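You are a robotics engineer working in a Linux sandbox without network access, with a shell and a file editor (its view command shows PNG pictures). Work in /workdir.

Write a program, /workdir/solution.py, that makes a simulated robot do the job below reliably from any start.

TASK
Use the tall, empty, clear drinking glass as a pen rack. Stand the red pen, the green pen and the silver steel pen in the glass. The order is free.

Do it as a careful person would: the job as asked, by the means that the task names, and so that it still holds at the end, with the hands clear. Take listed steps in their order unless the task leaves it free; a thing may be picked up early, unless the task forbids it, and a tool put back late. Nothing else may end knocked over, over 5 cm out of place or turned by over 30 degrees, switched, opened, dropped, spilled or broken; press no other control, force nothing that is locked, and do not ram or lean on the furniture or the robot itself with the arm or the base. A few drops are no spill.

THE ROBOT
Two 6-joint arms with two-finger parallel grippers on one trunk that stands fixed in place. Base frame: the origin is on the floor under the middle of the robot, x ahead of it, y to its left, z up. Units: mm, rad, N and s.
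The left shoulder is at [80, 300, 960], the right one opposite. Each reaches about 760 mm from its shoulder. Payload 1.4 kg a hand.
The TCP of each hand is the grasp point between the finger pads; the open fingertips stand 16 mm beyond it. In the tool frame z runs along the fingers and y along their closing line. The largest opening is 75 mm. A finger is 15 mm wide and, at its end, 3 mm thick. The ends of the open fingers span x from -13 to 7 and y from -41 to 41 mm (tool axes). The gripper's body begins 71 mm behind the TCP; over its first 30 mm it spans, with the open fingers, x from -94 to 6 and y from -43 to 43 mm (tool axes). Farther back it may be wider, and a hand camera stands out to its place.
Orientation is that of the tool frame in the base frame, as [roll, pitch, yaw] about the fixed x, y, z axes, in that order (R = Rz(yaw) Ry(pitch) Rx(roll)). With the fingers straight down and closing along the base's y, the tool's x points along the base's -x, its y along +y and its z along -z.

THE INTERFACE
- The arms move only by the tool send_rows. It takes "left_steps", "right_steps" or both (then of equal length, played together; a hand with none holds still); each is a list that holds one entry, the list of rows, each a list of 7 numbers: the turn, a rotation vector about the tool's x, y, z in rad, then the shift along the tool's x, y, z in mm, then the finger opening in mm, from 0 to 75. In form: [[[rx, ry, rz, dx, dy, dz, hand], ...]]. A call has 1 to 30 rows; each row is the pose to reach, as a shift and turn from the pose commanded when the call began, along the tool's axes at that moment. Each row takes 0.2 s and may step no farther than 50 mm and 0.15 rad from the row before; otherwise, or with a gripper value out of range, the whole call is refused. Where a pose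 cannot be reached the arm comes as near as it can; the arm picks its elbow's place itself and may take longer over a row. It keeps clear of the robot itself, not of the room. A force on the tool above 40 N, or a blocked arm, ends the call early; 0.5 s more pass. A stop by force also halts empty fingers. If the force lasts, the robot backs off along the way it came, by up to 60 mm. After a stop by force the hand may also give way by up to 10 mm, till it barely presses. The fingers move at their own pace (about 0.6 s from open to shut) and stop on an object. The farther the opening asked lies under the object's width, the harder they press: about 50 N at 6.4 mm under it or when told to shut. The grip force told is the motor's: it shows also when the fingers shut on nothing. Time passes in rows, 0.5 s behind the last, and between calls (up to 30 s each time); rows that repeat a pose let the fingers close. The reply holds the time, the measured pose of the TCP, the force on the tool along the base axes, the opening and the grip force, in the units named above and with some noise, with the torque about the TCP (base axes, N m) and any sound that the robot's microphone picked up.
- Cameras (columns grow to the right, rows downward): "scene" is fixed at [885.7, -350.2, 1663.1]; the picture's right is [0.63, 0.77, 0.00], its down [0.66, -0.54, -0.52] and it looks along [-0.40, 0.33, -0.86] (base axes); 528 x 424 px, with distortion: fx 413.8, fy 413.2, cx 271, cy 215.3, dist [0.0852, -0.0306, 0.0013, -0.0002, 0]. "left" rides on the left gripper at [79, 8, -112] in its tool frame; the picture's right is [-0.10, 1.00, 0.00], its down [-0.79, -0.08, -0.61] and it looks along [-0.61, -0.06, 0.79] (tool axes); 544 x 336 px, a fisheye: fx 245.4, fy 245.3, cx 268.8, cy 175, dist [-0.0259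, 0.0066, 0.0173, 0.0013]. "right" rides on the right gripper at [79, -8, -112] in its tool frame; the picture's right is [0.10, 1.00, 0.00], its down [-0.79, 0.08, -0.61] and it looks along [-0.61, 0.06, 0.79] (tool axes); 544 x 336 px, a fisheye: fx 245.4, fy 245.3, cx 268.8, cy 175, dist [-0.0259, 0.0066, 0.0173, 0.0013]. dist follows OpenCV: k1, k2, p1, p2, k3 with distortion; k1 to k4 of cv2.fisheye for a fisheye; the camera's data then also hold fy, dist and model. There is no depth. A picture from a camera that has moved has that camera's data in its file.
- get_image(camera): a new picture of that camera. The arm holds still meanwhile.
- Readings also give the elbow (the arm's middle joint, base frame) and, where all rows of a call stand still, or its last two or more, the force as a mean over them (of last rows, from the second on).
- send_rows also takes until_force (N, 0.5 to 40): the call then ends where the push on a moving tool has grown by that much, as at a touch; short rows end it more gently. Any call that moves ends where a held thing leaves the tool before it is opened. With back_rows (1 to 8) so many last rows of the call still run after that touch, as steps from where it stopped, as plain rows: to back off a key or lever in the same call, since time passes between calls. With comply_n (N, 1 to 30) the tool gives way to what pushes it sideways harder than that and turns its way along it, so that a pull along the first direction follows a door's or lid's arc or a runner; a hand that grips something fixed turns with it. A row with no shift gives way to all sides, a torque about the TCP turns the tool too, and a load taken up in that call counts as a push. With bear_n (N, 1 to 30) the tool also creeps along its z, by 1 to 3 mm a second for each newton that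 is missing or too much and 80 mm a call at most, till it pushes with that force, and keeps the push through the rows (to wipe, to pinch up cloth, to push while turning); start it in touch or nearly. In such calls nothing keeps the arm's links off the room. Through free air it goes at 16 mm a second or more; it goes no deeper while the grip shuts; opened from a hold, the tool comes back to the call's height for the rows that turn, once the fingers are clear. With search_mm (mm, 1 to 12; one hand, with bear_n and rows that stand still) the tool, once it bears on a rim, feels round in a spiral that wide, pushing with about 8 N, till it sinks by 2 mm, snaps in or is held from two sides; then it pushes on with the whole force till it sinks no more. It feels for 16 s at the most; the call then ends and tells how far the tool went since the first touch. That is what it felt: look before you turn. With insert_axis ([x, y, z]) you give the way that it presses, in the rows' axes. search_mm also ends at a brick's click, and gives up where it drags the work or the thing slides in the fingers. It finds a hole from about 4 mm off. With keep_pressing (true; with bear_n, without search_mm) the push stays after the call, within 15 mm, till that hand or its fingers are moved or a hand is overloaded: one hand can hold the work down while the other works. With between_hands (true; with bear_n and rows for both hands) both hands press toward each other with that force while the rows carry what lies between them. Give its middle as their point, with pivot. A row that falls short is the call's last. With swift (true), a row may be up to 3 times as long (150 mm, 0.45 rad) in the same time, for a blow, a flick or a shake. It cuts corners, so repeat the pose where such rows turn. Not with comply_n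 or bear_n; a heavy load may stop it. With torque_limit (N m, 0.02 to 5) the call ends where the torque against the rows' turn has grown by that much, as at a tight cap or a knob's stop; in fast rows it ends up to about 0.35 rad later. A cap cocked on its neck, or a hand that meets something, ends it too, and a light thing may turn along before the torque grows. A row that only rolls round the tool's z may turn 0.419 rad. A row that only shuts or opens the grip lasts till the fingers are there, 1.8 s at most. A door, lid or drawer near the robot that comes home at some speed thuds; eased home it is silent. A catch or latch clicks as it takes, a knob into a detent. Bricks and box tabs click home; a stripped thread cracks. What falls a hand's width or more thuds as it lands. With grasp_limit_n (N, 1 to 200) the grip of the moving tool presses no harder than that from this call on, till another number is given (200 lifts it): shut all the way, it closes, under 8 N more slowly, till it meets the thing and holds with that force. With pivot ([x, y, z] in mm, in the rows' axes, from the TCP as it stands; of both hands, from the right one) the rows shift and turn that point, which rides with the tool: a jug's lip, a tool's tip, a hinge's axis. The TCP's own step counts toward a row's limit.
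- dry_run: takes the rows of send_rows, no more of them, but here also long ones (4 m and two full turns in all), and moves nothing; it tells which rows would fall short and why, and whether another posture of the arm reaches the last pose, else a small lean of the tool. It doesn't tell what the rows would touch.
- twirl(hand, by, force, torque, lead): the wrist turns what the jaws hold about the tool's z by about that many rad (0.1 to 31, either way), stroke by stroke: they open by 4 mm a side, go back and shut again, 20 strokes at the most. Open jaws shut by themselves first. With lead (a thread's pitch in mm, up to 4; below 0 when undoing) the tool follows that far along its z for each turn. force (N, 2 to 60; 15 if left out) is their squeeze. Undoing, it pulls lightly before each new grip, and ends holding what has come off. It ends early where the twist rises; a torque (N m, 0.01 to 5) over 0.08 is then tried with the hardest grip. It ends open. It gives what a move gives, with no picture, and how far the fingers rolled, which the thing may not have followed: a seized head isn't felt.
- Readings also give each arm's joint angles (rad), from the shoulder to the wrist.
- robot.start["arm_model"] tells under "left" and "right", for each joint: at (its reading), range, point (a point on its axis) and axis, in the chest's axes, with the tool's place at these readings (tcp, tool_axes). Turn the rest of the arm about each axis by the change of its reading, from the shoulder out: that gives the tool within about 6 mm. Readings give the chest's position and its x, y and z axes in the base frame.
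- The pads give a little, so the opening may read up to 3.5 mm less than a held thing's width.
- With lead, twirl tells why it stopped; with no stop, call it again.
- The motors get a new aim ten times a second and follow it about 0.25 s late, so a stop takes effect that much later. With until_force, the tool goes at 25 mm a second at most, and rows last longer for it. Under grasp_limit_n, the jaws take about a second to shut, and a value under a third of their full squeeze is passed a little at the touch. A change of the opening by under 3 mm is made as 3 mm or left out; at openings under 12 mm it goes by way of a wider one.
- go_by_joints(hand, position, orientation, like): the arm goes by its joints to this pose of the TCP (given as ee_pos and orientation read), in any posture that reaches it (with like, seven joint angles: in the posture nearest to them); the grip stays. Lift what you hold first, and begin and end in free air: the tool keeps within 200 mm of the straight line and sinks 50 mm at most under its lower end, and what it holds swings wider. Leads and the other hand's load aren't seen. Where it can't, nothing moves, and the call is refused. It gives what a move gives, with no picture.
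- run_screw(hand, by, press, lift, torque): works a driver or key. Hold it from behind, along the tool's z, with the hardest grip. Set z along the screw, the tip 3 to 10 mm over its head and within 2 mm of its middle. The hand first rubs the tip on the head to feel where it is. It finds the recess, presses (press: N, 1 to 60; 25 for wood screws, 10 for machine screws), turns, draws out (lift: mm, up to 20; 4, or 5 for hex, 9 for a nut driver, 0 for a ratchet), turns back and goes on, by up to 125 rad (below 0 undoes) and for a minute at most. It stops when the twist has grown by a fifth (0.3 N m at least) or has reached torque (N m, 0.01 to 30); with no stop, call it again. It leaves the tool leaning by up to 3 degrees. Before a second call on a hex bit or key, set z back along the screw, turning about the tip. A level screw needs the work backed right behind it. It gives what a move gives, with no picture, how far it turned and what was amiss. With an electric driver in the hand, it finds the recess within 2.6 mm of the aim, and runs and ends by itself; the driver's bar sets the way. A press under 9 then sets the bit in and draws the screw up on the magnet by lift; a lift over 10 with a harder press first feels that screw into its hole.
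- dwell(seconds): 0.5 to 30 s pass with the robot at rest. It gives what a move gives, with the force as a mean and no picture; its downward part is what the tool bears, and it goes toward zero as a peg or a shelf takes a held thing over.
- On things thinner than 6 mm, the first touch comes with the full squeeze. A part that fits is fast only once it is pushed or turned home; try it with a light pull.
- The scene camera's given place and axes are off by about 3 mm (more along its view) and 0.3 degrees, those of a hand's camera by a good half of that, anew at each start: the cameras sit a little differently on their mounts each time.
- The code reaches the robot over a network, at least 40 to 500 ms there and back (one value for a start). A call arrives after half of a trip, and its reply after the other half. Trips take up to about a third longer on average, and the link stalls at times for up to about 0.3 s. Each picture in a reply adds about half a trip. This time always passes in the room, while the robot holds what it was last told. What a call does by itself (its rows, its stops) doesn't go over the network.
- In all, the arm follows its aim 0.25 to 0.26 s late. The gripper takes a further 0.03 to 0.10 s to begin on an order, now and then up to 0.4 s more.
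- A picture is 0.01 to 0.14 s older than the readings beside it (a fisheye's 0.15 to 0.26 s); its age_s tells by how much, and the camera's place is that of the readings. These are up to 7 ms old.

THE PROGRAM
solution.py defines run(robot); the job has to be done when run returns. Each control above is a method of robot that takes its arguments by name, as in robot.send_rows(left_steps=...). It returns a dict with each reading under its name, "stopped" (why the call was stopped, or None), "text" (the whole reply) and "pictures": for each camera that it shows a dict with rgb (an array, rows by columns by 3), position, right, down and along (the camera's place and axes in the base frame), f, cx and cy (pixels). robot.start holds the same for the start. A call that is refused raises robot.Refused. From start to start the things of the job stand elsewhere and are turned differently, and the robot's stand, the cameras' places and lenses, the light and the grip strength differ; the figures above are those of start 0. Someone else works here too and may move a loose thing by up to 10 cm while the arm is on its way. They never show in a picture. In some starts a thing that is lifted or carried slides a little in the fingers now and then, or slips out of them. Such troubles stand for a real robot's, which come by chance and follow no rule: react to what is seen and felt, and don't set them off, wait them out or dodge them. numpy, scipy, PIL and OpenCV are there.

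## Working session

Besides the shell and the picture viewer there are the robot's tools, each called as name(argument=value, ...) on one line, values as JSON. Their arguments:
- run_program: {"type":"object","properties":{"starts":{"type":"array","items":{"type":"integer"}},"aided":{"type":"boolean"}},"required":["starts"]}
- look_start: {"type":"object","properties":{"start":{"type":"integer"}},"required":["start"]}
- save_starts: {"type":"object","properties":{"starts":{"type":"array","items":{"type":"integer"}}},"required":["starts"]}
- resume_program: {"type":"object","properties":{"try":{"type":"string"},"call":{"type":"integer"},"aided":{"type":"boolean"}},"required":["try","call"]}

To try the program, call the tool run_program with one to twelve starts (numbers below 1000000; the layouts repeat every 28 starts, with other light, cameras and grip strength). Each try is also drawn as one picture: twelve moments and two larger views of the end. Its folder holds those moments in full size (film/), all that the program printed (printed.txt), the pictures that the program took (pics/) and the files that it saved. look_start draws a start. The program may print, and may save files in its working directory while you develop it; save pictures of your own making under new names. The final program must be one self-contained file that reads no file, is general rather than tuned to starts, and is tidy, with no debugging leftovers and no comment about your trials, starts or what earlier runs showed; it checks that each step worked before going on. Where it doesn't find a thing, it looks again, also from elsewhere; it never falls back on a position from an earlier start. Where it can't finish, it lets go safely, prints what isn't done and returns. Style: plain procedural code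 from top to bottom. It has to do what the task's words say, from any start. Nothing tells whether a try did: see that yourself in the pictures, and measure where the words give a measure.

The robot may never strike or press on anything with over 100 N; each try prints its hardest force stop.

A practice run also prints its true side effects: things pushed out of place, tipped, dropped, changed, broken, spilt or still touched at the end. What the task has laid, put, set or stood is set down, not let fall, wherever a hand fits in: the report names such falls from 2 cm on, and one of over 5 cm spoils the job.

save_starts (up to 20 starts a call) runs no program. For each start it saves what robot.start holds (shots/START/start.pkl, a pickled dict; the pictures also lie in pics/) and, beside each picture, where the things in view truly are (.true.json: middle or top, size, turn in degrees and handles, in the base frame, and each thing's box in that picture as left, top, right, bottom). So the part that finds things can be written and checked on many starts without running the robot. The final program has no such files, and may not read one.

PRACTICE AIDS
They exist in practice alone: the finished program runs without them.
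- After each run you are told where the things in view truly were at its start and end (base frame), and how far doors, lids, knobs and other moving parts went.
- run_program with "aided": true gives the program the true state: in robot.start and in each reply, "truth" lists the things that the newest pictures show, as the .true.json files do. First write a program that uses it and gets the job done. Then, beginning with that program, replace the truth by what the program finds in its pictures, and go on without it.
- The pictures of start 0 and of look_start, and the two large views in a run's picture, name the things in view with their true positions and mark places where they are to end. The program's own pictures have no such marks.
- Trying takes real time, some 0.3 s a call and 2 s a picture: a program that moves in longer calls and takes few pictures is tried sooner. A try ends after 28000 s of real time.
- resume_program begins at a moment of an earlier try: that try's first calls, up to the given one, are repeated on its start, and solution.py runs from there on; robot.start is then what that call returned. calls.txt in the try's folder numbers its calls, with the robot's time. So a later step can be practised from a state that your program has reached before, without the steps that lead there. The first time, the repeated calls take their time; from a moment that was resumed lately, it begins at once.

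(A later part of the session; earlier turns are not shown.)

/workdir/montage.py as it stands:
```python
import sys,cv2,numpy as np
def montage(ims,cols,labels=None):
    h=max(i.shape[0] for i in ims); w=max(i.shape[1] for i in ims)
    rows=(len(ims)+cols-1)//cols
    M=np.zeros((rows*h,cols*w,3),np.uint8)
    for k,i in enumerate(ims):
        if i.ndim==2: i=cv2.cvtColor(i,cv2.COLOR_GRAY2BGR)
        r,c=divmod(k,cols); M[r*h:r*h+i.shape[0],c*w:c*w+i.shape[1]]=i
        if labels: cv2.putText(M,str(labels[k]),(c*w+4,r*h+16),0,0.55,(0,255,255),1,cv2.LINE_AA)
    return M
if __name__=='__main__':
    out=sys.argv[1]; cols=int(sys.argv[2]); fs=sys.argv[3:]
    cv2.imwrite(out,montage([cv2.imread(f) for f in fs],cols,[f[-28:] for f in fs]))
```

```bash
cd /workdir; cat > tmp/tab.py <<'E'
import json,sys,glob,pickle,numpy as np
for s in range(40):
    t=json.load(open(f'shots/{s}/pics/000_scene.true.json'))['things']
    d=pickle.load(open(f'shots/{s}/start.pkl','rb'))
    c=d['pictures']['scene']
    o=[]
    for th in t:
        if 'pen' in th['name'] or 'glass' in th['name'] or 'bottle' in th['name']:
            o.append('%s(%d,%d,%d)'%(th['name'][0],*th['centre'][:2],th['yaw']))
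    if s>=20: print(s,' '.join(o))
    if s%28<12 or s>=20: print('     cam',s,c['position'],c['f'],c['rgb'].shape[:2],d['left_ee_pos'],d['right_ee_pos'],d['chest position'])
E
python3 tmp/tab.py
```

```text
     cam 0 [ 885.7 -350.2 1663.1] 413.8 (424, 528) [398.9, 299.5, 884.5] [396.0, -299.6, 884.4] [-0.1, 0.2, 960.0]
     cam 1 [ 918.8 -420.5 1545.8] 567.8 (424, 528) [399.3, 297.8, 885.4] [398.0, -298.5, 884.6] [-0.1, -0.1, 959.9]
     cam 2 [1057.3  100.2 1509.2] 567.8 (424, 528) [399.7, 299.8, 885.8] [397.5, -299.9, 884.3] [0.0, -0.1, 960.1]
     cam 3 [ 897.7  295.4 1610.7] 520.9 (424, 528) [394.1, 298.1, 888.3] [397.4, -303.4, 883.4] [0.1, -0.2, 959.9]
     cam 4 [ 971.5 -475.8 1622.7] 493.8 (424, 528) [316.6, 546.4, 891.3] [397.8, -300.2, 884.9] [0.0, 0.2, 959.9]
     cam 5 [ 997.5 -256.5 1643.4] 435.4 (424, 528) [397.9, 301.2, 885.4] [396.8, -303.1, 884.3] [0.0, 0.2, 959.9]
     cam 6 [ 947.5 -361.2 1520.1] 517.3 (424, 528) [397.8, 300.7, 885.6] [397.3, -300.9, 884.6] [0.1, -0.1, 959.9]
     cam 7 [ 947.3  219.  1667.4] 567.8 (424, 528) [393.2, 299.0, 887.8] [396.9, -297.7, 886.6] [-0.0, -0.1, 959.9]
     cam 8 [ 624.5 -518.9 1665.9] 496.1 (424, 528) [396.8, 300.3, 884.8] [396.2, -299.7, 884.1] [0.0, -0.0, 960.0]
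     cam 9 [ 777.  -388.8 1648.2] 496.6 (424, 528) [398.2, 299.3, 885.9] [399.0, -299.4, 884.3] [0.0, 0.1, 960.0]
     cam 10 [ 800.8 -295.8 1651.7] 567.8 (424, 528) [397.5, 299.8, 885.2] [397.1, -297.5, 884.3] [0.1, -0.1, 960.0]
     cam 11 [1256.4 -504.3 1706. ] 567.8 (424, 528) [398.6, 300.6, 885.5] [398.2, -301.8, 884.5] [-0.0, -0.1, 959.8]
20 p(566,14,15) d(710,32,-61) p(695,-224,-145) s(589,-80,177) w(770,150,-90)
     cam 20 [ 933.  -623.9 1444.1] 434.8 (424, 528) [398.7, 300.5, 884.8] [397.0, -300.3, 884.4] [-0.1, 0.1, 959.7]
21 p(569,335,175) d(775,114,12) p(587,-73,20) s(560,172,-29)
     cam 21 [ 268.5  690.5 1784.9] 567.8 (424, 528) [269.9, 579.1, 904.8] [396.8, -300.5, 884.5] [0.0, 0.0, 960.0]
22 p(386,121,113) d(672,-37,-137) p(475,-231,-10) s(407,-135,-59) w(670,150,-90)
     cam 22 [ 941.2  311.3 1537.6] 567.8 (424, 528) [398.2, 300.8, 892.1] [399.7, -299.8, 889.3] [-0.1, -0.0, 959.8]
23 p(484,289,153) d(706,-42,-72) p(508,-115,156) s(450,-7,73) w(670,200,-90)
     cam 23 [ 965.4 -419.7 1527.7] 551.6 (424, 528) [397.4, 300.5, 885.5] [396.6, -302.0, 884.5] [-0.2, 0.0, 960.0]
24 p(497,275,-8) d(561,143,176) p(525,-145,139) s(376,162,105) w(670,250,-90)
     cam 24 [ 920.1 -396.3 1504.6] 469.1 (424, 528) [396.4, 300.4, 884.7] [396.1, -301.9, 884.2] [-0.1, 0.2, 960.0]
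25 p(579,195,-65) d(624,63,-99) p(651,-118,148) s(454,91,116) w(720,200,-90)
     cam 25 [ 966.9 -132.9 1636.8] 473.4 (424, 528) [396.5, 299.3, 884.6] [399.2, -297.7, 884.8] [0.1, 0.1, 959.7]
26 p(494,148,-119) d(715,-20,50) p(550,-210,55) s(458,-22,26) w(720,150,-90)
     cam 26 [ 949.4 -105.6 1665.1] 497.7 (424, 528) [397.2, 297.0, 885.3] [398.9, -299.6, 884.4] [-0.1, -0.1, 960.0]
27 p(613,194,140) d(702,37,-140) p(609,-266,17) s(474,40,66) w(720,150,-90)
     cam 27 [ 856.  -493.1 1606.5] 460.0 (424, 528) [397.0, 299.4, 885.0] [399.5, -300.8, 884.4] [-0.1, 0.2, 960.2]
28 p(527,192,-155) d(778,-168,-108) p(643,-191,86) s(537,32,17) w(770,150,-90)
     cam 28 [ 919.9 -294.2 1672. ] 415.1 (424, 528) [398.7, 296.8, 885.3] [396.3, -299.6, 884.4] [-0.1, -0.0, 959.9]
29 p(491,247,-158) d(702,122,25) p(581,-13,-162) s(467,145,-57) w(720,250,-90)
     cam 29 [ 763.6 -507.5 1573.4] 567.8 (424, 528) [399.5, 301.2, 885.2] [397.6, -302.7, 884.6] [-0.1, -0.0, 959.9]
30 p(367,69,93) d(591,42,91) p(574,-183,67) s(416,-130,82) w(670,200,-90)
     cam 30 [ 825.9 -213.  1699. ] 469.2 (424, 528) [399.6, 299.0, 885.2] [397.3, -300.0, 884.6] [-0.1, 0.1, 960.1]
31 p(642,87,178) d(605,-7,37) p(551,-197,83) s(432,-39,65) w(720,200,-90)
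     cam 31 [ 202.5  436.8 1649. ] 466.3 (424, 528) [394.0, 302.6, 888.4] [397.2, -301.0, 883.4] [-0.0, -0.1, 960.0]
32 p(581,303,141) d(773,58,-38) p(660,-191,143) s(536,-14,144)
     cam 32 [ 625.  -569.9 1655.4] 498.2 (424, 528) [315.9, 547.4, 891.0] [397.9, -299.6, 884.8] [0.1, 0.1, 960.0]
33 p(469,255,54) d(699,-48,155) p(672,-205,-14) s(476,-116,110) w(720,200,-90)
     cam 33 [ 759.3 -565.5 1586.3] 452.7 (424, 528) [397.8, 303.0, 885.2] [396.7, -300.7, 884.4] [-0.0, -0.2, 960.2]
34 p(538,-19,117) d(672,-82,-166) p(566,-199,-178) s(389,-63,114) w(670,150,-90)
     cam 34 [ 825.4 -530.  1480. ] 508.2 (424, 528) [398.0, 301.5, 885.4] [397.4, -302.6, 884.5] [-0.1, 0.1, 960.1]
35 p(535,284,-63) d(691,-23,116) p(627,-160,-81) s(448,138,37) w(720,200,-90)
     cam 35 [ 597.2 -443.2 1692.3] 474.4 (424, 528) [393.4, 300.6, 891.3] [395.0, -300.7, 885.0] [0.0, -0.1, 960.0]
36 p(602,234,167) d(754,-45,-111) p(701,-202,137) s(548,-119,62) w(770,200,-90)
     cam 36 [ 904.6 -397.4 1658.9] 446.8 (424, 528) [396.8, 302.7, 884.4] [396.2, -302.8, 884.1] [-0.0, 0.1, 959.9]
37 p(545,156,-149) d(634,-33,-16) p(586,-185,-149) s(504,-86,36) w(720,150,-90)
     cam 37 [ 953.4  -77.2 1651.3] 567.8 (424, 528) [398.0, 300.5, 885.3] [398.9, -301.7, 884.5] [-0.0, 0.1, 960.0]
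38 p(582,175,75) d(667,16,95) p(529,-82,172) s(449,53,-69) w(720,200,-90)
     cam 38 [1367.1 -329.  1605.5] 567.8 (424, 528) [397.3, 300.5, 885.1] [396.7, -300.1, 884.4] [-0.1, 0.1, 960.0]
39 p(568,242,52) d(654,79,-53) p(562,-151,-104) s(448,-24,152) w(720,200,-90)
     cam 39 [1035.1 -359.5 1473. ] 520.7 (424, 528) [398.1, 299.5, 886.1] [398.2, -300.6, 884.7] [0.0, -0.2, 960.1]
```

```bash
cd /workdir; python3 montage.py tmp/m1.png 3 $(for i in 20 21 22 24 27 31 32 35 38; do echo shots/$i/pics/000_scene.png; done); python3 montage.py tmp/m2.png 3 $(for i in 2 3 21 22 24 13; do echo shots/$i/pics/000_left.png; done)
```

```text
(no output)
```

View /workdir/tmp/m1.png

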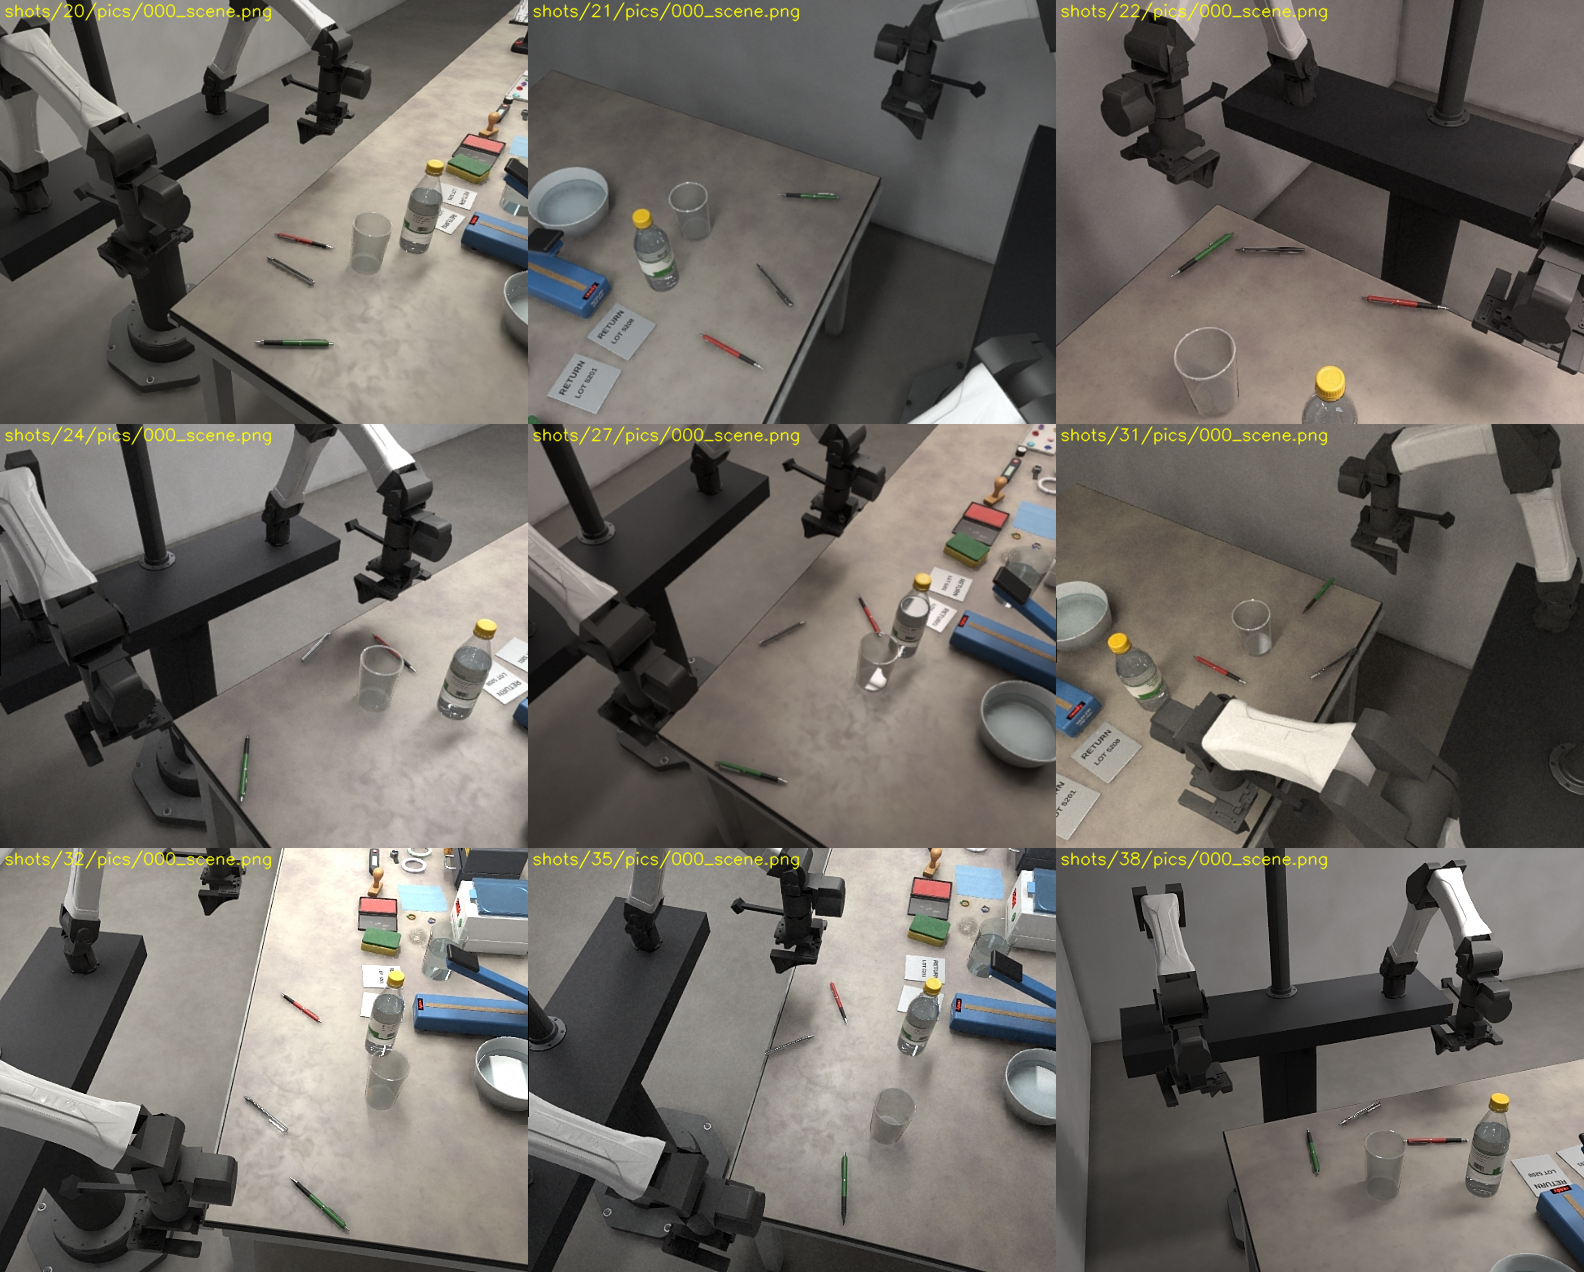

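View /workdir/tmp/m2.png

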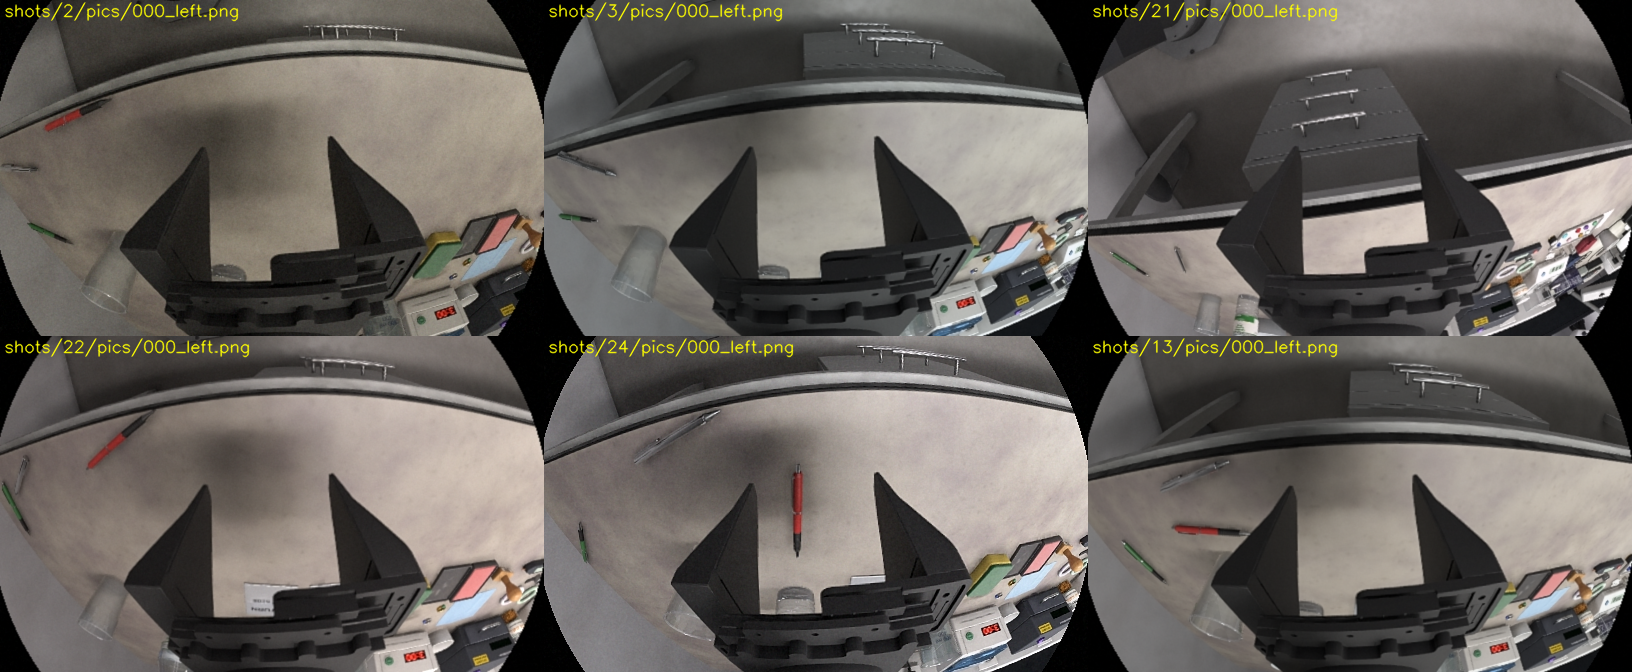

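```bash
cd /workdir; cat > kin.py <<'E'
import numpy as np
from scipy.spatial.transform import Rotation as Rot
SIDE={'left':1.0,'right':-1.0}
UPPER,FORE,BEND,LINK=264.0,252.2,0.2402,74.0
REACH=np.array([44.0,0.0,166.3])
LOW=np.array([-2.58,-1.536,0.27,-1.536,-1.536,-2.059]); HIGH=np.array([2.58,2.059,3.054,1.536,1.536,2.059])
def rz(a): return Rot.from_rotvec(np.multiply.outer(a,[0,0,1.])).as_matrix()
def ry(a): return Rot.from_rotvec(np.multiply.outer(a,[0,1.,0])).as_matrix()
def rx(a): return Rot.from_rotvec(np.multiply.outer(a,[1.,0,0])).as_matrix()
def fk(hand,q):
    q=np.asarray(q,float); a,s,e,p,y,r=np.moveaxis(q,-1,0)
    rad=20+UPPER*np.sin(s)+FORE*np.sin(s+e-BEND)+LINK*np.sin(s+e+p)
    z=960+UPPER*np.cos(s)+FORE*np.cos(s+e-BEND)+LINK*np.cos(s+e+p)
    W=np.stack([60+rad*np.cos(a),300*SIDE[hand]+rad*np.sin(a),z],-1)
    R=rz(a)@ry(s+e+p)@rx(y)@rz(r)
    return W+R@REACH,R
def ik(hand,P,R):
    W=P-R@REACH
    dx,dy=W[...,0]-60,W[...,1]-300*SIDE[hand]
    a=np.arctan2(dy,dx); M=rz(-a)@R
    t=np.mod(np.arctan2(M[...,0,2],M[...,2,2]),2*np.pi); y=-np.arcsin(np.clip(M[...,1,2],-1,1)); r=np.arctan2(M[...,1,0],M[...,1,1])
    u=np.hypot(dx,dy)-20-LINK*np.sin(t); v=W[...,2]-960-LINK*np.cos(t)
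    d=np.hypot(u,v); c=(d*d-UPPER**2-FORE**2)/(2*UPPER*FORE)
    b=np.arccos(np.clip(c,-1,1)); s=np.arctan2(u,v)-np.arctan2(FORE*np.sin(b),UPPER+FORE*np.cos(b))
    e=b+BEND
    q=np.stack([a,s,e,t-s-e,y,r],-1)
    room=np.minimum(q-LOW,HIGH-q).min(-1)
    return q,np.where(c<1,room,-1.0)
def joints(hand,rep):
    j=rep[hand+'_joint angles']; k=SIDE[hand]
    return np.array([-k*j[0],j[1],j[3],j[4],-k*(j[5]-np.pi/2),-k*j[6]])
def pose(hand,rep):
    return np.array(rep[hand+'_ee_pos']),Rot.from_euler('xyz',rep[hand+'_orientation']).as_matrix()
if __name__=='__main__':
    import pickle
    for s in [0,4,21,22]:
        d=pickle.load(open(f'shots/{s}/start.pkl','rb'))
        for h in SIDE:
            q=joints(h,d); P,R=fk(h,q); P2,R2=pose(h,d)
            print(q.round(3),(P-P2).round(1),Rot.from_matrix(R.T@R2).as_rotvec().round(3),(ik(h,P2,R2)[0]-q).round(3))
E
python3 kin.py
```

```text
[-0.007  0.466  1.628  1.038 -0.009  0.003] [ 0.2 -0.2  0.2] [0.001 0.001 0.001] [ 0.001  0.     0.001 -0.     0.001  0.001]
[ 0.005  0.469  1.628  1.049  0.005 -0.005] [ 0.2  0.2 -0.2] [ 0.     0.001 -0.001] [-0.    -0.     0.     0.001  0.    -0.001]
[ 0.684  0.478  1.583  1.068 -0.005  0.682] [ 0.2 -0.1  0.1] [ 0.     0.002 -0.002] [ 0.     0.001 -0.001  0.001 -0.001 -0.001]
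[-0.002  0.466  1.627  1.044 -0.005 -0.007] [0.2 0.  0.3] [0.    0.001 0.001] [-0.     0.     0.001 -0.     0.     0.001]
[ 0.827  0.438  1.59   1.117 -0.01   0.822] [ 0.4 -0.4  0.1] [-0.001  0.001 -0.002] [ 0.001  0.     0.    -0.001 -0.002 -0.001]
[-0.003  0.466  1.63   1.045 -0.007 -0.005] [-0.   0.4  0.1] [0.    0.001 0.   ] [-0.001  0.001 -0.001  0.     0.    -0.001]
[0.005 0.459 1.609 1.068 0.009 0.005] [ 0.  -0.4 -0.1] [-0.     0.001 -0.001] [ 0.001  0.    -0.001  0.001 -0.     0.   ]
[ 0.005  0.466  1.609  1.059  0.007 -0.005] [0.2 0.1 0.1] [-0.001  0.001 -0.001] [-0.    -0.     0.001 -0.    -0.001 -0.001]
```

```bash
cd /workdir; cat > exp_base.py <<'E'
import pickle,cv2
LOG=[]
def note(tag,rep):
    LOG.append((tag,rep))
def save():
    pickle.dump(LOG,open('log.pkl','wb'))
def tool(az,tilt,roll=0.0):
    return rz(az)@ry(np.pi-tilt)@rz(roll)
def rows_to(hand,rep,q1,opening,speed=1.0):
    q0=joints(hand,rep); P0,R0=fk(hand,q0)
    n=1
    while True:
        t=np.linspace(0,1,n+1); t=t*t*(3-2*t)*0.5+t*0.5
        P,R=fk(hand,q0+t[:,None]*(q1-q0))
        if np.linalg.norm(np.diff(P,axis=0),axis=1).max()<45*speed and Rot.from_matrix(R[:-1].transpose(0,2,1)@R[1:]).magnitude().max()<0.135*speed: break
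        n+=1
    return np.c_[Rot.from_matrix(R0.T@R[1:]).as_rotvec(),(P[1:]-P0)@R0,np.full(n,opening)].tolist()
def goto(robot,hand,rep,P,R,opening,n=2,verbose=True):
    q,room=ik(hand,np.array(P,float),R); assert room>0,(q,room)
    for k in range(n):
        rows=rows_to(hand,rep,q,opening)
        if len(rows)>30:
            rep=robot.send_rows(**{hand+'_steps':[rows[:25]]}); rows=rows_to(hand,rep,q,opening)
        rep=robot.send_rows(**{hand+'_steps':[rows]})
        P1,R1=pose(hand,rep)
        if verbose: print(hand,k,len(rows),'t',rep['clock'],'err',(P1-P).round(1),np.degrees(Rot.from_matrix(R1@R.T).as_rotvec()).round(1),'dq',np.degrees(joints(hand,rep)-q).round(1),'F',rep[hand+'_force'],rep['stopped'])
    return rep
E
cat > exp1.py <<'E'
def run(robot):
    rep=robot.start; note('start',rep)
    rep=robot.send_rows(right_steps=[[[0,0,0,0,0,0,75]]])
    print(rep['text']); print({k:type(v) for k,v in rep.items()}, list(rep['pictures']))
    r=robot.get_image(camera='right'); print(r['text'],list(r), list(r['pictures']))
    print(robot.dry_run(right_steps=[[[0,0,0,0,0,-30,75]]])['text'])
    D=np.radians
    poses=[([520,-200,960],tool(0.2,D(20))),([560,-100,980],tool(0.4,D(35))),([520,-100,930],tool(0.4,D(10),D(60))),([520,-100,930],tool(0.4,D(10),D(-60))),([600,-150,1000],tool(0.3,D(45))),([520,-200,960],tool(0.2,D(20)))]
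    for P,R in poses:
        rep=goto(robot,'right',rep,P,R,75,3)
        note('right',robot.get_image(camera='right')); note('scene',robot.get_image(camera='scene'))
    rep=goto(robot,'right',rep,[500,-220,1100],tool(0.2,D(60)),75,1)
    rep=goto(robot,'left',rep,[450,250,1100],tool(-0.2,D(60)),10,1)
    rep=goto(robot,'left',rep,[560,130,1130],tool(-0.1,D(90)),10,2)
    rep=goto(robot,'right',rep,[430,-90,1080],tool(D(85),D(60)),75,2)
    note('right',robot.get_image(camera='right')); note('scene',robot.get_image(camera='scene'))
    rep=goto(robot,'left',rep,[560,130,1130],tool(-0.1,D(90),D(90)),10,2)
    note('right',robot.get_image(camera='right')); note('scene',robot.get_image(camera='scene'))
    rep=goto(robot,'left',rep,[560,130,1130],tool(-0.1,D(90),D(90)),75,1)
    note('right',robot.get_image(camera='right')); note('scene',robot.get_image(camera='scene'))
    save()
E
sed '/^if __name__/,$d' kin.py > kin_core.py; cat kin_core.py exp_base.py exp1.py > solution.py; python3 - <<'E'
exec(open('/workdir/solution.py').read())
D=np.radians
for h,P,R in [('right',[520,-200,960],tool(0.2,D(20))),('right',[560,-100,980],tool(0.4,D(35))),('right',[520,-100,930],tool(0.4,D(10),D(60))),('right',[520,-100,930],tool(0.4,D(10),D(-60))),('right',[600,-150,1000],tool(0.3,D(45))),('right',[500,-220,1100],tool(0.2,D(60))),('left',[450,250,1100],tool(-0.2,D(60))),('left',[560,130,1130],tool(-0.1,D(90))),('right',[430,-90,1080],tool(D(85),D(60))),('left',[560,130,1130],tool(-0.1,D(90),D(90)))]:
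    q,r=ik(h,np.array(P,float),R); print(q.round(2),r.round(2))
E
```

```text
[0.21 0.65 1.04 1.1  0.   0.01] 0.43
[ 0.38  0.69  0.97  0.87 -0.01 -0.02] 0.67
[ 0.33  0.97  0.59  1.4  -0.01  0.98] 0.13
[ 0.49  0.98  0.57  1.41  0.02 -0.96] 0.12
[ 0.27  0.61  1.11  0.64 -0.02 -0.02] 0.84
[ 0.17 -0.03  1.71  0.42 -0.02 -0.01] 1.12
[-0.09 -0.23  1.88  0.45  0.09  0.05] 1.08
[-0.43  0.1   1.9  -0.43 -0.33  0.  ] 1.1
[ 0.24  0.26  1.35  1.02 -0.96 -0.97] 0.51
[-0.54  0.21  1.96 -0.6  -0.44  1.57] 0.49
```

run_program(starts=[0], aided=true)

```text
start 0: the program ran to its end; ended at 51 s after 48 calls; force stops 0; side effects: none; picture: runs/003_start0/film.png
truly, at the start (base frame, mm): pen middle [527.0, 192.0, 785.0], turned -155.0 degrees; drinking glass middle [778.0, -168.0, 838.0], turned -108.0 degrees; pen middle [643.0, -191.0, 785.0], turned 86.0 degrees; steel pen middle [537.0, 32.0, 785.0], turned 17.0 degrees; foil pouch middle [780.0, 280.0, 782.0], turned -95.0 degrees; water bottle middle [770.0, 150.0, 886.0], turned -90.0 degrees; foil pouch middle [780.0, 390.0, 782.0], turned -86.0 degrees; lid middle [770.0, 150.0, 990.0], turned -90.0 degrees; sponge middle [775.0, 515.0, 796.0]
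truly, at the end (base frame, mm): pen middle [527.0, 192.0, 785.0], turned -155.0 degrees; drinking glass middle [778.0, -168.0, 838.0], turned -108.0 degrees; pen middle [643.0, -191.0, 785.0], turned 86.0 degrees; steel pen middle [537.0, 32.0, 785.0], turned 17.0 degrees; lid middle [770.0, 150.0, 990.0], turned -90.0 degrees; water bottle middle [770.0, 150.0, 886.0], turned -90.0 degrees; foil pouch middle [780.0, 280.0, 782.0], turned -95.0 degrees
t 2 1 t 8.5 err [ 0.4  0.1 -2.2] [-0.1  0.1  0.2] dq [-0.1  0.1  0.2 -0.3 -0.1 -0.3] F [-5.4, -1.0, -2.0] None
right 0 11 t 11.9 err [1.7 0.8 3.1] [ 0.1 -0.7  0.9] dq [ 0.1  0.3 -1.2  0.2 -0.  -0.9] F [-10.1, -2.7, -2.3] None
right 1 1 t 12.8 err [-1.1 -0.7 -5.6] [-0.2  0.5  0. ] dq [-0.  -0.1  1.5 -0.8  0.  -0.1] F [2.0, 1.5, 0.7] None
right 2 1 t 13.7 err [-0.5 -0.5 -0.4] [-0.1  0.3 -0.4] dq [-0.1  0.5 -0.8  0.8  0.   0.4] F [1.0, 1.4, -0.3] None
right 0 20 t 19.0 err [ 0.9 -2.4  2.4] [ 0.3  0.  -1. ] dq [-0.4  0.4 -1.3  0.8 -0.3  0.6] F [-10.5, -6.4, -2.9] None
right 1 1 t 19.9 err [0.6 1.2 0.2] [ 0.2 -0.3  0.1] dq [ 0.1 -0.  -0.  -0.2 -0.1 -0. ] F [3.1, 0.7, 1.0] None
right 2 1 t 21.0 err [-0.9 -0.1 -6.5] [-0.2  0.4  0.1] dq [ 0.1 -0.4  2.2 -1.4 -0.1 -0.1] F [8.0, 4.4, 1.6] None
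right 0 12 t 24.8 err [ 1.1  1.8 -0.2] [-0.8  0.2  0.5] dq [ 0.3  0.9 -1.7  1.3  0.4 -0.7] F [-1.1, -0.6, -0.7] None
right 1 1 t 25.8 err [ 0.4 -0.3 -1.2] [ 0.  -0.   0.1] dq [-0.   0.1  0.3 -0.3 -0.1  0. ] F [0.9, 1.2, 0.1] None
right 2 1 t 26.7 err [ 0.4 -0.3 -1.1] [ 0.1 -0.1 -0. ] dq [-0.  -0.   0.2 -0.3 -0.1  0.1] F [3.0, 1.5, -1.1] None
right 0 4 t 28.8 err [-1.7  1.1  9.8] [ 0.6 -1.3  0.3] dq [ 0.1 -1.8  0.9 -0.4 -0.3  0. ] F [-11.0, -1.9, -4.4] None
right 1 1 t 29.7 err [-0.1  0.9  0.3] [ 0.1  0.3 -0. ] dq [ 0.   0.3 -0.6  0.6 -0.2  0.1] F [-1.6, 0.3, -0.7] None
right 2 1 t 30.5 err [ 1.3  0.3 -3.6] [ 0.   0.  -0.1] dq [ 0.   0.2  0.5 -0.7  0.   0.1] F [3.9, 0.9, 2.1] None
right 0 7 t 33.2 err [ 3.3 -0.8 -0.8] [-0.2  0.8 -0.4] dq [-0.1  1.2 -1.5  1.1  0.3  0.2] F [4.0, 2.7, 2.7] None
left 0 10 t 35.9 err [ 0.6  1.4 -4. ] [0.1 0.7 0.6] dq [ 0.1  0.4  0.1  0.3 -0.5 -0.3] F [5.3, 0.6, 4.4] None
left 0 6 t 37.8 err [-3.1  0.3 10.6] [-0.1 -0.8 -0.9] dq [ 0.1 -1.2 -0.3  0.6  1.   0.2] F [-2.6, 1.8, 0.8] None
left 1 1 t 38.7 err [-0.2 -0.2 -0.4] [0.2 0.1 0.1] dq [-0.1  0.   0.1 -0.  -0.2  0.2] F [1.0, 0.2, 2.4] None
right 0 13 t 42.0 err [-1.5 -4.7  0.5] [-0.3 -0.6 -0.4] dq [-0.4 -1.1  1.2 -0.2  0.3 -0.4] F [-1.3, -1.2, -1.4] None
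right 1 1 t 42.9 err [-0.7 -0.7 -0.3] [ 0.1 -0.4  0.1] dq [-0.1 -0.3  0.5 -0.3 -0.2 -0.4] F [-4.2, 0.5, -2.6] None
left 0 15 t 47.1 err [ 1.1 -1.  -1.2] [-0.4  0.1  0.2] dq [-0.1  0.4 -0.3 -0.1 -0.3 -0.4] F [5.0, -2.0, 2.0] None
left 1 1 t 48.1 err [ 0.9 -0.4 -2.1] [-0.4  0.2  0.2] dq [-0.   0.4 -0.2 -0.1 -0.4 -0.4] F [1.0, 0.0, 0.5] None
left 0 1 t 50.0 err [ 0.5 -1.2 -3.4] [ 0.5  0.1 -0. ] dq [-0.1  0.4  0.2 -0.5 -0.1  0.4] F [-0.9, 0.7, -1.1] None
```

```bash
cd /workdir; ls runs/003_start0 runs/003_start0/pics; head -75 runs/003_start0/printed.txt | cut -c1-330 | grep -v -i "truth" | head -70; head -12 runs/003_start0/calls.txt | cut -c1-200
```

```text
runs/003_start0:
calls.txt
film
film.png
log.pkl
pics
printed.txt
solution.py

runs/003_start0/pics:
000_left.json
000_left.png
000_right.json
000_right.png
000_scene.json
000_scene.png
002_right.json
002_right.png
007_right.json
007_right.png
009_scene.json
009_scene.png
013_right.json
013_right.png
014_scene.json
014_scene.png
018_right.json
018_right.png
020_scene.json
020_scene.png
025_right.json
025_right.png
026_scene.json
026_scene.png
031_right.json
031_right.png
032_scene.json
032_scene.png
036_right.json
036_right.png
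037_scene.json
037_scene.png
046_right.json
046_right.png
047_scene.json
047_scene.png
050_right.json
050_right.png
051_scene.json
051_scene.png
053_right.json
053_right.png
054_scene.json
054_scene.png
clock: 0.8
left_ee_pos: [399.0, 299.3, 884.5]
left_orientation: [3.133, 0.009, 3.131]
left_force: [-0.1, -0.1, -0.4]
left_mean force: [-0.14, -0.26, 0.2]
left_torque: [0.0, 0.02, -0.02]
left_opening: 75.0
left_gripper_force: 0.0
left_joint angles: [0.007, 0.466, 0.0, 1.628, 1.038, 1.58, -0.003]
left_elbow: [199.1, 299.1, 1196.1]
right_ee_pos: [396.0, -299.4, 884.4]
right_orientation: [-3.136, -0.005, -3.131]
right_force: [0.5, -0.2, 0.2]
right_mean force: [0.12, 0.56, 0.08]
right_torque: [-0.01, 0.01, -0.01]
right_opening: 75.0
right_gripper_force: 0.0
right_joint angles: [0.005, 0.468, 0.0, 1.628, 1.049, 1.578, -0.005]
right_elbow: [198.9, -299.1, 1195.8]
right joints allow a turn about the tool's z of: [2.094, -2.094]
chest position: [-0.1, 0.2, 960.0]
chest axes: [[1.0, 0.0, 0.0], [0.0, 1.0, 0.0], [0.0, 0.0, 1.0]]
{'stopped': <class 'NoneType'>, 'text': <class 'str'>, 'clock': <class 'float'>, 'left_ee_pos': <class 'list'>, 'left_orientation': <class 'list'>, 'left_force': <class 'list'>, 'left_mean force': <class 'list'>, 'left_torque': <class 'list'>, 'left_opening': <class 'float'>, 'left_gripper_force': <class 'float'>, 'left_joint an
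every row is in reach
right 0 5 t 3.1 err [-1.1 -0.7  2.2] [ 0.4 -0.3 -0. ] dq [-0.2 -0.8  0.9 -0.5 -0.3  0. ] F [0.8, -0.4, -0.8] None
right 1 1 t 3.9 err [-0.2  0.  -0.8] [-0.1  0.1  0. ] dq [ 0.  -0.   0.2 -0.1  0.1  0. ] F [-6.7, -1.7, -2.3] None
right 2 1 t 4.8 err [1.  0.3 1.1] [-0.1 -0.1  0. ] dq [ 0.   0.2 -0.7  0.4  0.1  0. ] F [-5.5, -1.8, -2.4] None
right 0 3 t 6.7 err [-4.2  0.5 -0.4] [-0.1  1.  -0.5] dq [ 0.2 -0.1 -0.2  1.2  0.1  0.7] F [-3.8, -2.2, -1.3] None
right 1 1 t 7.6 err [2.  2.5 2.1] [ 0.3 -0.8  0.3] dq [ 0.1  0.1 -0.2 -0.6  0.  -0.1] F [-8.7, -3.3, -1.8] None
right 2 1 t 8.5 err [ 0.4  0.1 -2.2] [-0.1  0.1  0.2] dq [-0.1  0.1  0.2 -0.3 -0.1 -0.3] F [-5.4, -1.0, -2.0] None
right 0 11 t 11.9 err [1.7 0.8 3.1] [ 0.1 -0.7  0.9] dq [ 0.1  0.3 -1.2  0.2 -0.  -0.9] F [-10.1, -2.7, -2.3] None
right 1 1 t 12.8 err [-1.1 -0.7 -5.6] [-0.2  0.5  0. ] dq [-0.  -0.1  1.5 -0.8  0.  -0.1] F [2.0, 1.5, 0.7] None
right 2 1 t 13.7 err [-0.5 -0.5 -0.4] [-0.1  0.3 -0.4] dq [-0.1  0.5 -0.8  0.8  0.   0.4] F [1.0, 1.4, -0.3] None
right 0 20 t 19.0 err [ 0.9 -2.4  2.4] [ 0.3  0.  -1. ] dq [-0.4  0.4 -1.3  0.8 -0.3  0.6] F [-10.5, -6.4, -2.9] None
right 1 1 t 19.9 err [0.6 1.2 0.2] [ 0.2 -0.3  0.1] dq [ 0.1 -0.  -0.  -0.2 -0.1 -0. ] F [3.1, 0.7, 1.0] None
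right 2 1 t 21.0 err [-0.9 -0.1 -6.5] [-0.2  0.4  0.1] dq [ 0.1 -0.4  2.2 -1.4 -0.1 -0.1] F [8.0, 4.4, 1.6] None
right 0 12 t 24.8 err [ 1.1  1.8 -0.2] [-0.8  0.2  0.5] dq [ 0.3  0.9 -1.7  1.3  0.4 -0.7] F [-1.1, -0.6, -0.7] None
right 1 1 t 25.8 err [ 0.4 -0.3 -1.2] [ 0.  -0.   0.1] dq [-0.   0.1  0.3 -0.3 -0.1  0. ] F [0.9, 1.2, 0.1] None
right 2 1 t 26.7 err [ 0.4 -0.3 -1.1] [ 0.1 -0.1 -0. ] dq [-0.  -0.   0.2 -0.3 -0.1  0.1] F [3.0, 1.5, -1.1] None
right 0 4 t 28.8 err [-1.7  1.1  9.8] [ 0.6 -1.3  0.3] dq [ 0.1 -1.8  0.9 -0.4 -0.3  0. ] F [-11.0, -1.9, -4.4] None
right 1 1 t 29.7 err [-0.1  0.9  0.3] [ 0.1  0.3 -0. ] dq [ 0.   0.3 -0.6  0.6 -0.2  0.1] F [-1.6, 0.3, -0.7] None
right 2 1 t 30.5 err [ 1.3  0.3 -3.6] [ 0.   0.  -0.1] dq [ 0.   0.2  0.5 -0.7  0.   0.1] F [3.9, 0.9, 2.1] None
right 0 7 t 33.2 err [ 3.3 -0.8 -0.8] [-0.2  0.8 -0.4] dq [-0.1  1.2 -1.5  1.1  0.3  0.2] F [4.0, 2.7, 2.7] None
left 0 10 t 35.9 err [ 0.6  1.4 -4. ] [0.1 0.7 0.6] dq [ 0.1  0.4  0.1  0.3 -0.5 -0.3] F [5.3, 0.6, 4.4] None
left 0 6 t 37.8 err [-3.1  0.3 10.6] [-0.1 -0.8 -0.9] dq [ 0.1 -1.2 -0.3  0.6  1.   0.2] F [-2.6, 1.8, 0.8] None
left 1 1 t 38.7 err [-0.2 -0.2 -0.4] [0.2 0.1 0.1] dq [-0.1  0.   0.1 -0.  -0.2  0.2] F [1.0, 0.2, 2.4] None
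right 0 13 t 42.0 err [-1.5 -4.7  0.5] [-0.3 -0.6 -0.4] dq [-0.4 -1.1  1.2 -0.2  0.3 -0.4] F [-1.3, -1.2, -1.4] None
right 1 1 t 42.9 err [-0.7 -0.7 -0.3] [ 0.1 -0.4  0.1] dq [-0.1 -0.3  0.5 -0.3 -0.2 -0.4] F [-4.2, 0.5, -2.6] None
left 0 15 t 47.1 err [ 1.1 -1.  -1.2] [-0.4  0.1  0.2] dq [-0.1  0.4 -0.3 -0.1 -0.3 -0.4] F [5.0, -2.0, 2.0] None
left 1 1 t 48.1 err [ 0.9 -0.4 -2.1] [-0.4  0.2  0.2] dq [-0.   0.4 -0.2 -0.1 -0.4 -0.4] F [1.0, 0.0, 0.5] None
left 0 1 t 50.0 err [ 0.5 -1.2 -3.4] [ 0.5  0.1 -0. ] dq [-0.1  0.4  0.2 -0.5 -0.1  0.4] F [-0.9, 0.7, -1.1] None
1 0.8 s send_rows
2 1.1 s get_image
3 1.4 s dry_run
4 3.1 s send_rows
5 3.9 s send_rows
6 4.8 s send_rows
7 5.0 s get_image
8 5.3 s get_image
9 6.7 s send_rows
10 7.6 s send_rows
11 8.5 s send_rows
12 8.6 s get_image
```

```bash
cd /workdir; P=runs/003_start0/pics; python3 montage.py tmp/m1.png 3 $P/007_right.png $P/013_right.png $P/018_right.png $P/025_right.png $P/031_right.png $P/036_right.png $P/046_right.png $P/050_right.png $P/053_right.png; python3 -c "
import pickle
L=pickle.load(open('runs/003_start0/log.pkl','rb'))
t,r=L[1]; print([k for k in r]); print(r['truth']); print({k:v for k,v in r['pictures']['right'].items() if k!='rgb'}); print(r['text'][:300])"
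```

```text
['stopped', 'text', 'taken', 'truth', 'pictures']
[{'name': 'pen', 'centre': [527.0, 192.0, 785.0], 'size': [142.0, 12.0, 10.0], 'yaw': -155.0, 'tilt': 0, 'foot_top_z': [780.0, 790.0]}, {'name': 'drinking glass', 'centre': [778.0, -168.0, 838.0], 'size': [78.0, 76.0, 115.0], 'yaw': -108.0, 'tilt': 0, 'foot_top_z': [780.0, 895.0]}, {'name': 'pen', 'centre': [643.0, -191.0, 785.0], 'size': [142.0, 12.0, 10.0], 'yaw': 86.0, 'tilt': 0, 'foot_top_z': [780.0, 790.0]}, {'name': 'steel pen', 'centre': [537.0, 32.0, 785.0], 'size': [124.0, 12.0, 10.0], 'yaw': 17.0, 'tilt': 0, 'foot_top_z': [780.0, 790.0]}, {'name': 'foil pouch', 'centre': [780.0, 280.0, 782.0], 'size': [85.0, 100.0, 4.0], 'yaw': -95.0, 'tilt': 0, 'foot_top_z': [780.0, 784.0]}, {'name': 'water bottle', 'centre': [770.0, 150.0, 886.0], 'size': [64.0, 64.0, 213.0], 'yaw': -90.0, 'tilt': 0, 'foot_top_z': [780.0, 993.0]}, {'name': 'foil pouch', 'centre': [780.0, 390.0, 782.0], 'size': [85.0, 100.0, 4.0], 'yaw': -86.0, 'tilt': 0, 'foot_top_z': [780.0, 784.0]}, {'name': 'lid', 'centre': [770.0, 150.0, 990.0], 'size': [32.0, 32.0, 13.0], 'yaw': -90.0, 'tilt': 0, 'foot_top_z': [983.0, 996.0]}, {'name': 'sponge', 'centre': [775.0, 515.0, 796.0], 'corners': [[825.0, 535.0, 783.0], [737.0, 554.0, 783.0], [725.0, 495.0, 783.0], [813.0, 476.0, 809.0]], 'top_z': 812.0}]
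{'position': array([ 411.4, -229.1, 1039.2]), 'right': array([-0.2879,  0.9571, -0.034 ]), 'down': array([0.5023, 0.1811, 0.8455]), 'along': array([ 0.8154,  0.2264, -0.5328]), 'f': 245.4, 'cx': 268.8, 'cy': 175.0, 'fy': 245.3, 'dist': array([-0.0259,  0.0066,  0.0173,  0.0013]), 'model': 'fisheye', 'age_s': 0.228}
taken
```

View /workdir/tmp/m1.png

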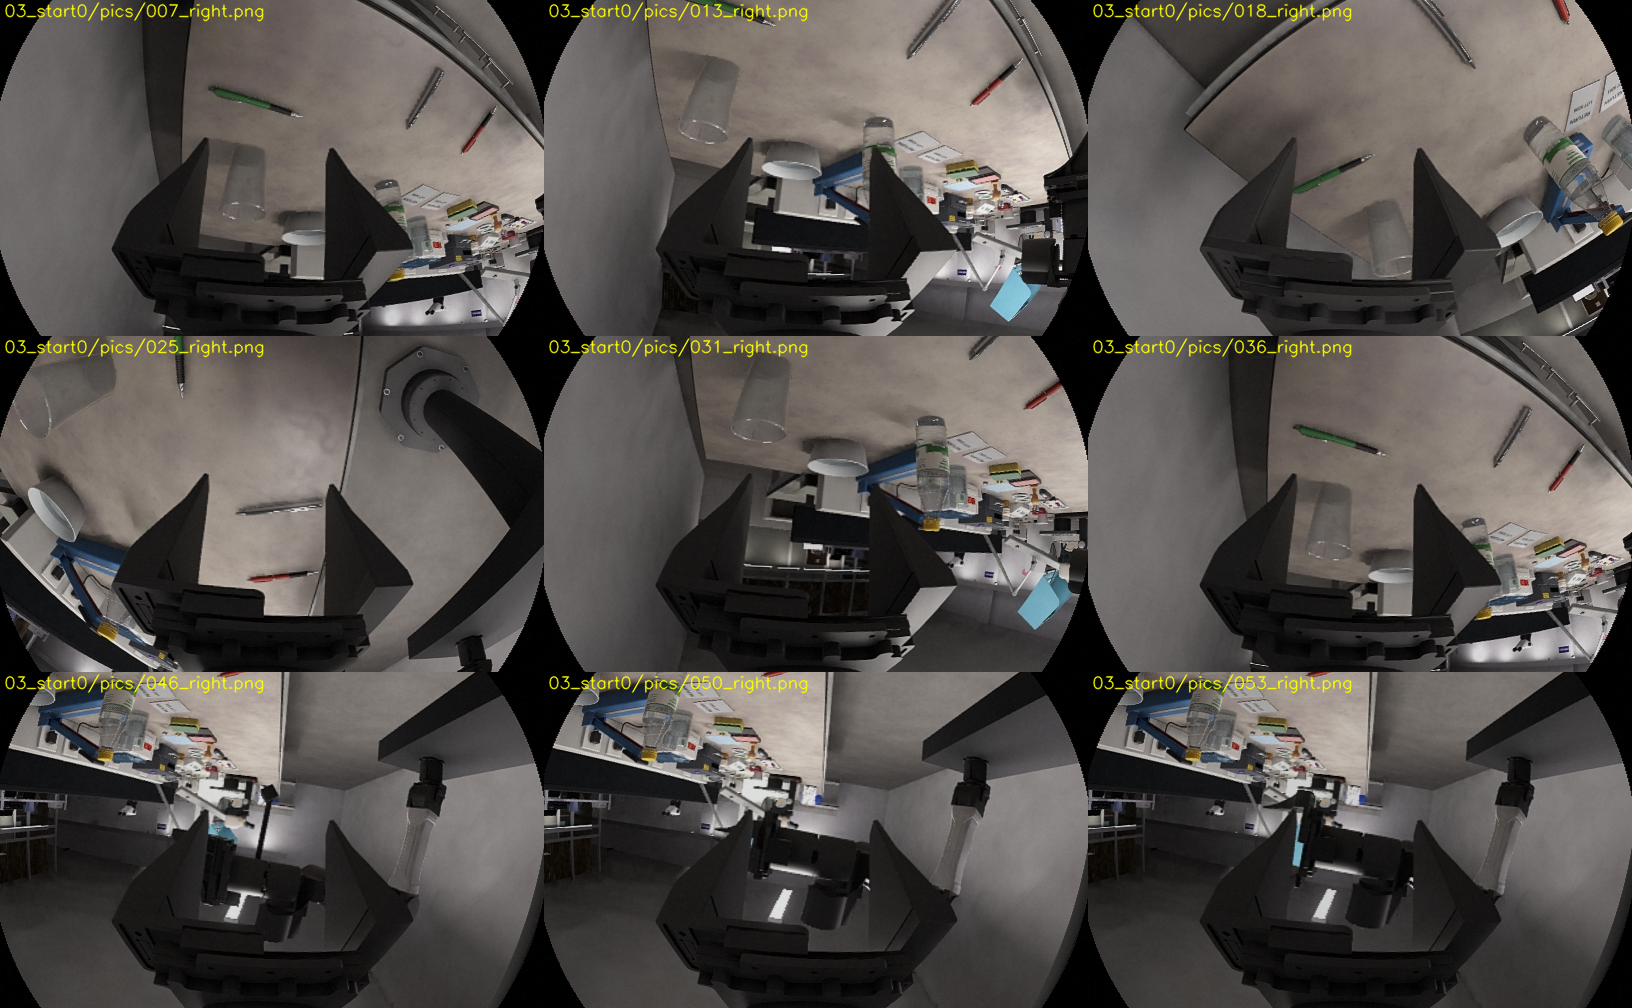

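```bash
cd /workdir; cat > cam.py <<'E'
import numpy as np, cv2
def axes(cam): return np.array([cam['right'],cam['down'],cam['along']],float)
def project(cam,P):
    X=(np.asarray(P,float)-cam['position'])@axes(cam).T; k=cam['dist']
    if cam['model']=='fisheye':
        r=np.hypot(X[...,0],X[...,1])+1e-9; t=np.arctan2(r,X[...,2]); t2=np.minimum(t*t,2.5)
        s=t*(1+t2*(k[0]+t2*(k[1]+t2*(k[2]+t2*k[3]))))/r; x,y=X[...,0]*s,X[...,1]*s
    else:
        z=np.maximum(X[...,2],1e-3); a,b=X[...,0]/z,X[...,1]/z; r2=np.minimum(a*a+b*b,1.2); s=1+r2*(k[0]+r2*(k[1]+r2*k[4]))
        x=a*s+2*k[2]*a*b+k[3]*(r2+2*a*a); y=b*s+k[2]*(r2+2*b*b)+2*k[3]*a*b
    return np.stack([cam['cx']+cam['f']*x,cam['cy']+cam['fy']*y],-1)
def rays(cam,px):
    px=np.asarray(px,float); K=np.array([[cam['f'],0,cam['cx']],[0,cam['fy'],cam['cy']],[0,0,1]])
    f=cv2.fisheye.undistortPoints if cam['model']=='fisheye' else cv2.undistortPoints
    n=f(px.reshape(-1,1,2),K,np.array(cam['dist'],float)).reshape(px.shape)
    d=np.concatenate([n,np.ones(n.shape[:-1]+(1,))],-1)@axes(cam)
    return d/np.linalg.norm(d,axis=-1,keepdims=True)
def on_level(cam,px,z):
    d=rays(cam,px); return cam['position']+d*((z-cam['position'][2])/d[...,2:3])
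def draw(im,cam,P,col,s=1,closed=False):
    p=(project(cam,P)+0.5)*s-0.5
    cv2.polylines(im,[np.clip(p*16,-1e6,1e6).round().astype(np.int32)],closed,col,1,cv2.LINE_AA,4)
def circle(c,r,z,n=40):
    t=np.linspace(0,2*np.pi,n); return np.c_[c[0]+r*np.cos(t),c[1]+r*np.sin(t),np.full(n,z)]
def draw_truth(im,cam,things,s=1):
    for t in things:
        if t['name'].endswith('pen'):
            a=np.radians(t['yaw']); u=np.array([np.cos(a),np.sin(a),0])*t['size'][0]/2
            draw(im,cam,np.array(t['centre'])+np.linspace(-1,1,9)[:,None]*u,(0,255,255),s)
        if 'glass' in t['name']:
            draw(im,cam,circle(t['centre'],38,895),(0,255,255),s); draw(im,cam,circle(t['centre'],30,780),(0,255,255),s)
def big(cam,s,gamma=1.0):
    im=cv2.resize(cam['rgb'][...,::-1],None,fx=s,fy=s,interpolation=cv2.INTER_CUBIC)
    return (255*(im/255.)**gamma).astype(np.uint8)
E
python3 - <<'E'
import pickle,json
from cam import *; from montage import montage
L=pickle.load(open('runs/003_start0/log.pkl','rb'))
T=L[0][1]['truth']; ims=[]
for t,r in L[1:13]:
    if t=='right':
        c=r['pictures']['right']; im=big(c,1); draw_truth(im,c,T); ims.append(im)
for s in [1,2,3]:
    d=pickle.load(open(f'shots/{s}/start.pkl','rb')); T=json.load(open(f'shots/{s}/pics/000_scene.true.json'))['things']
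    c=d['pictures']['right']; im=big(c,1); draw_truth(im,c,T); ims.append(im)
cv2.imwrite('tmp/m1.png',montage(ims,3))
E
```

```text
(no output)
```

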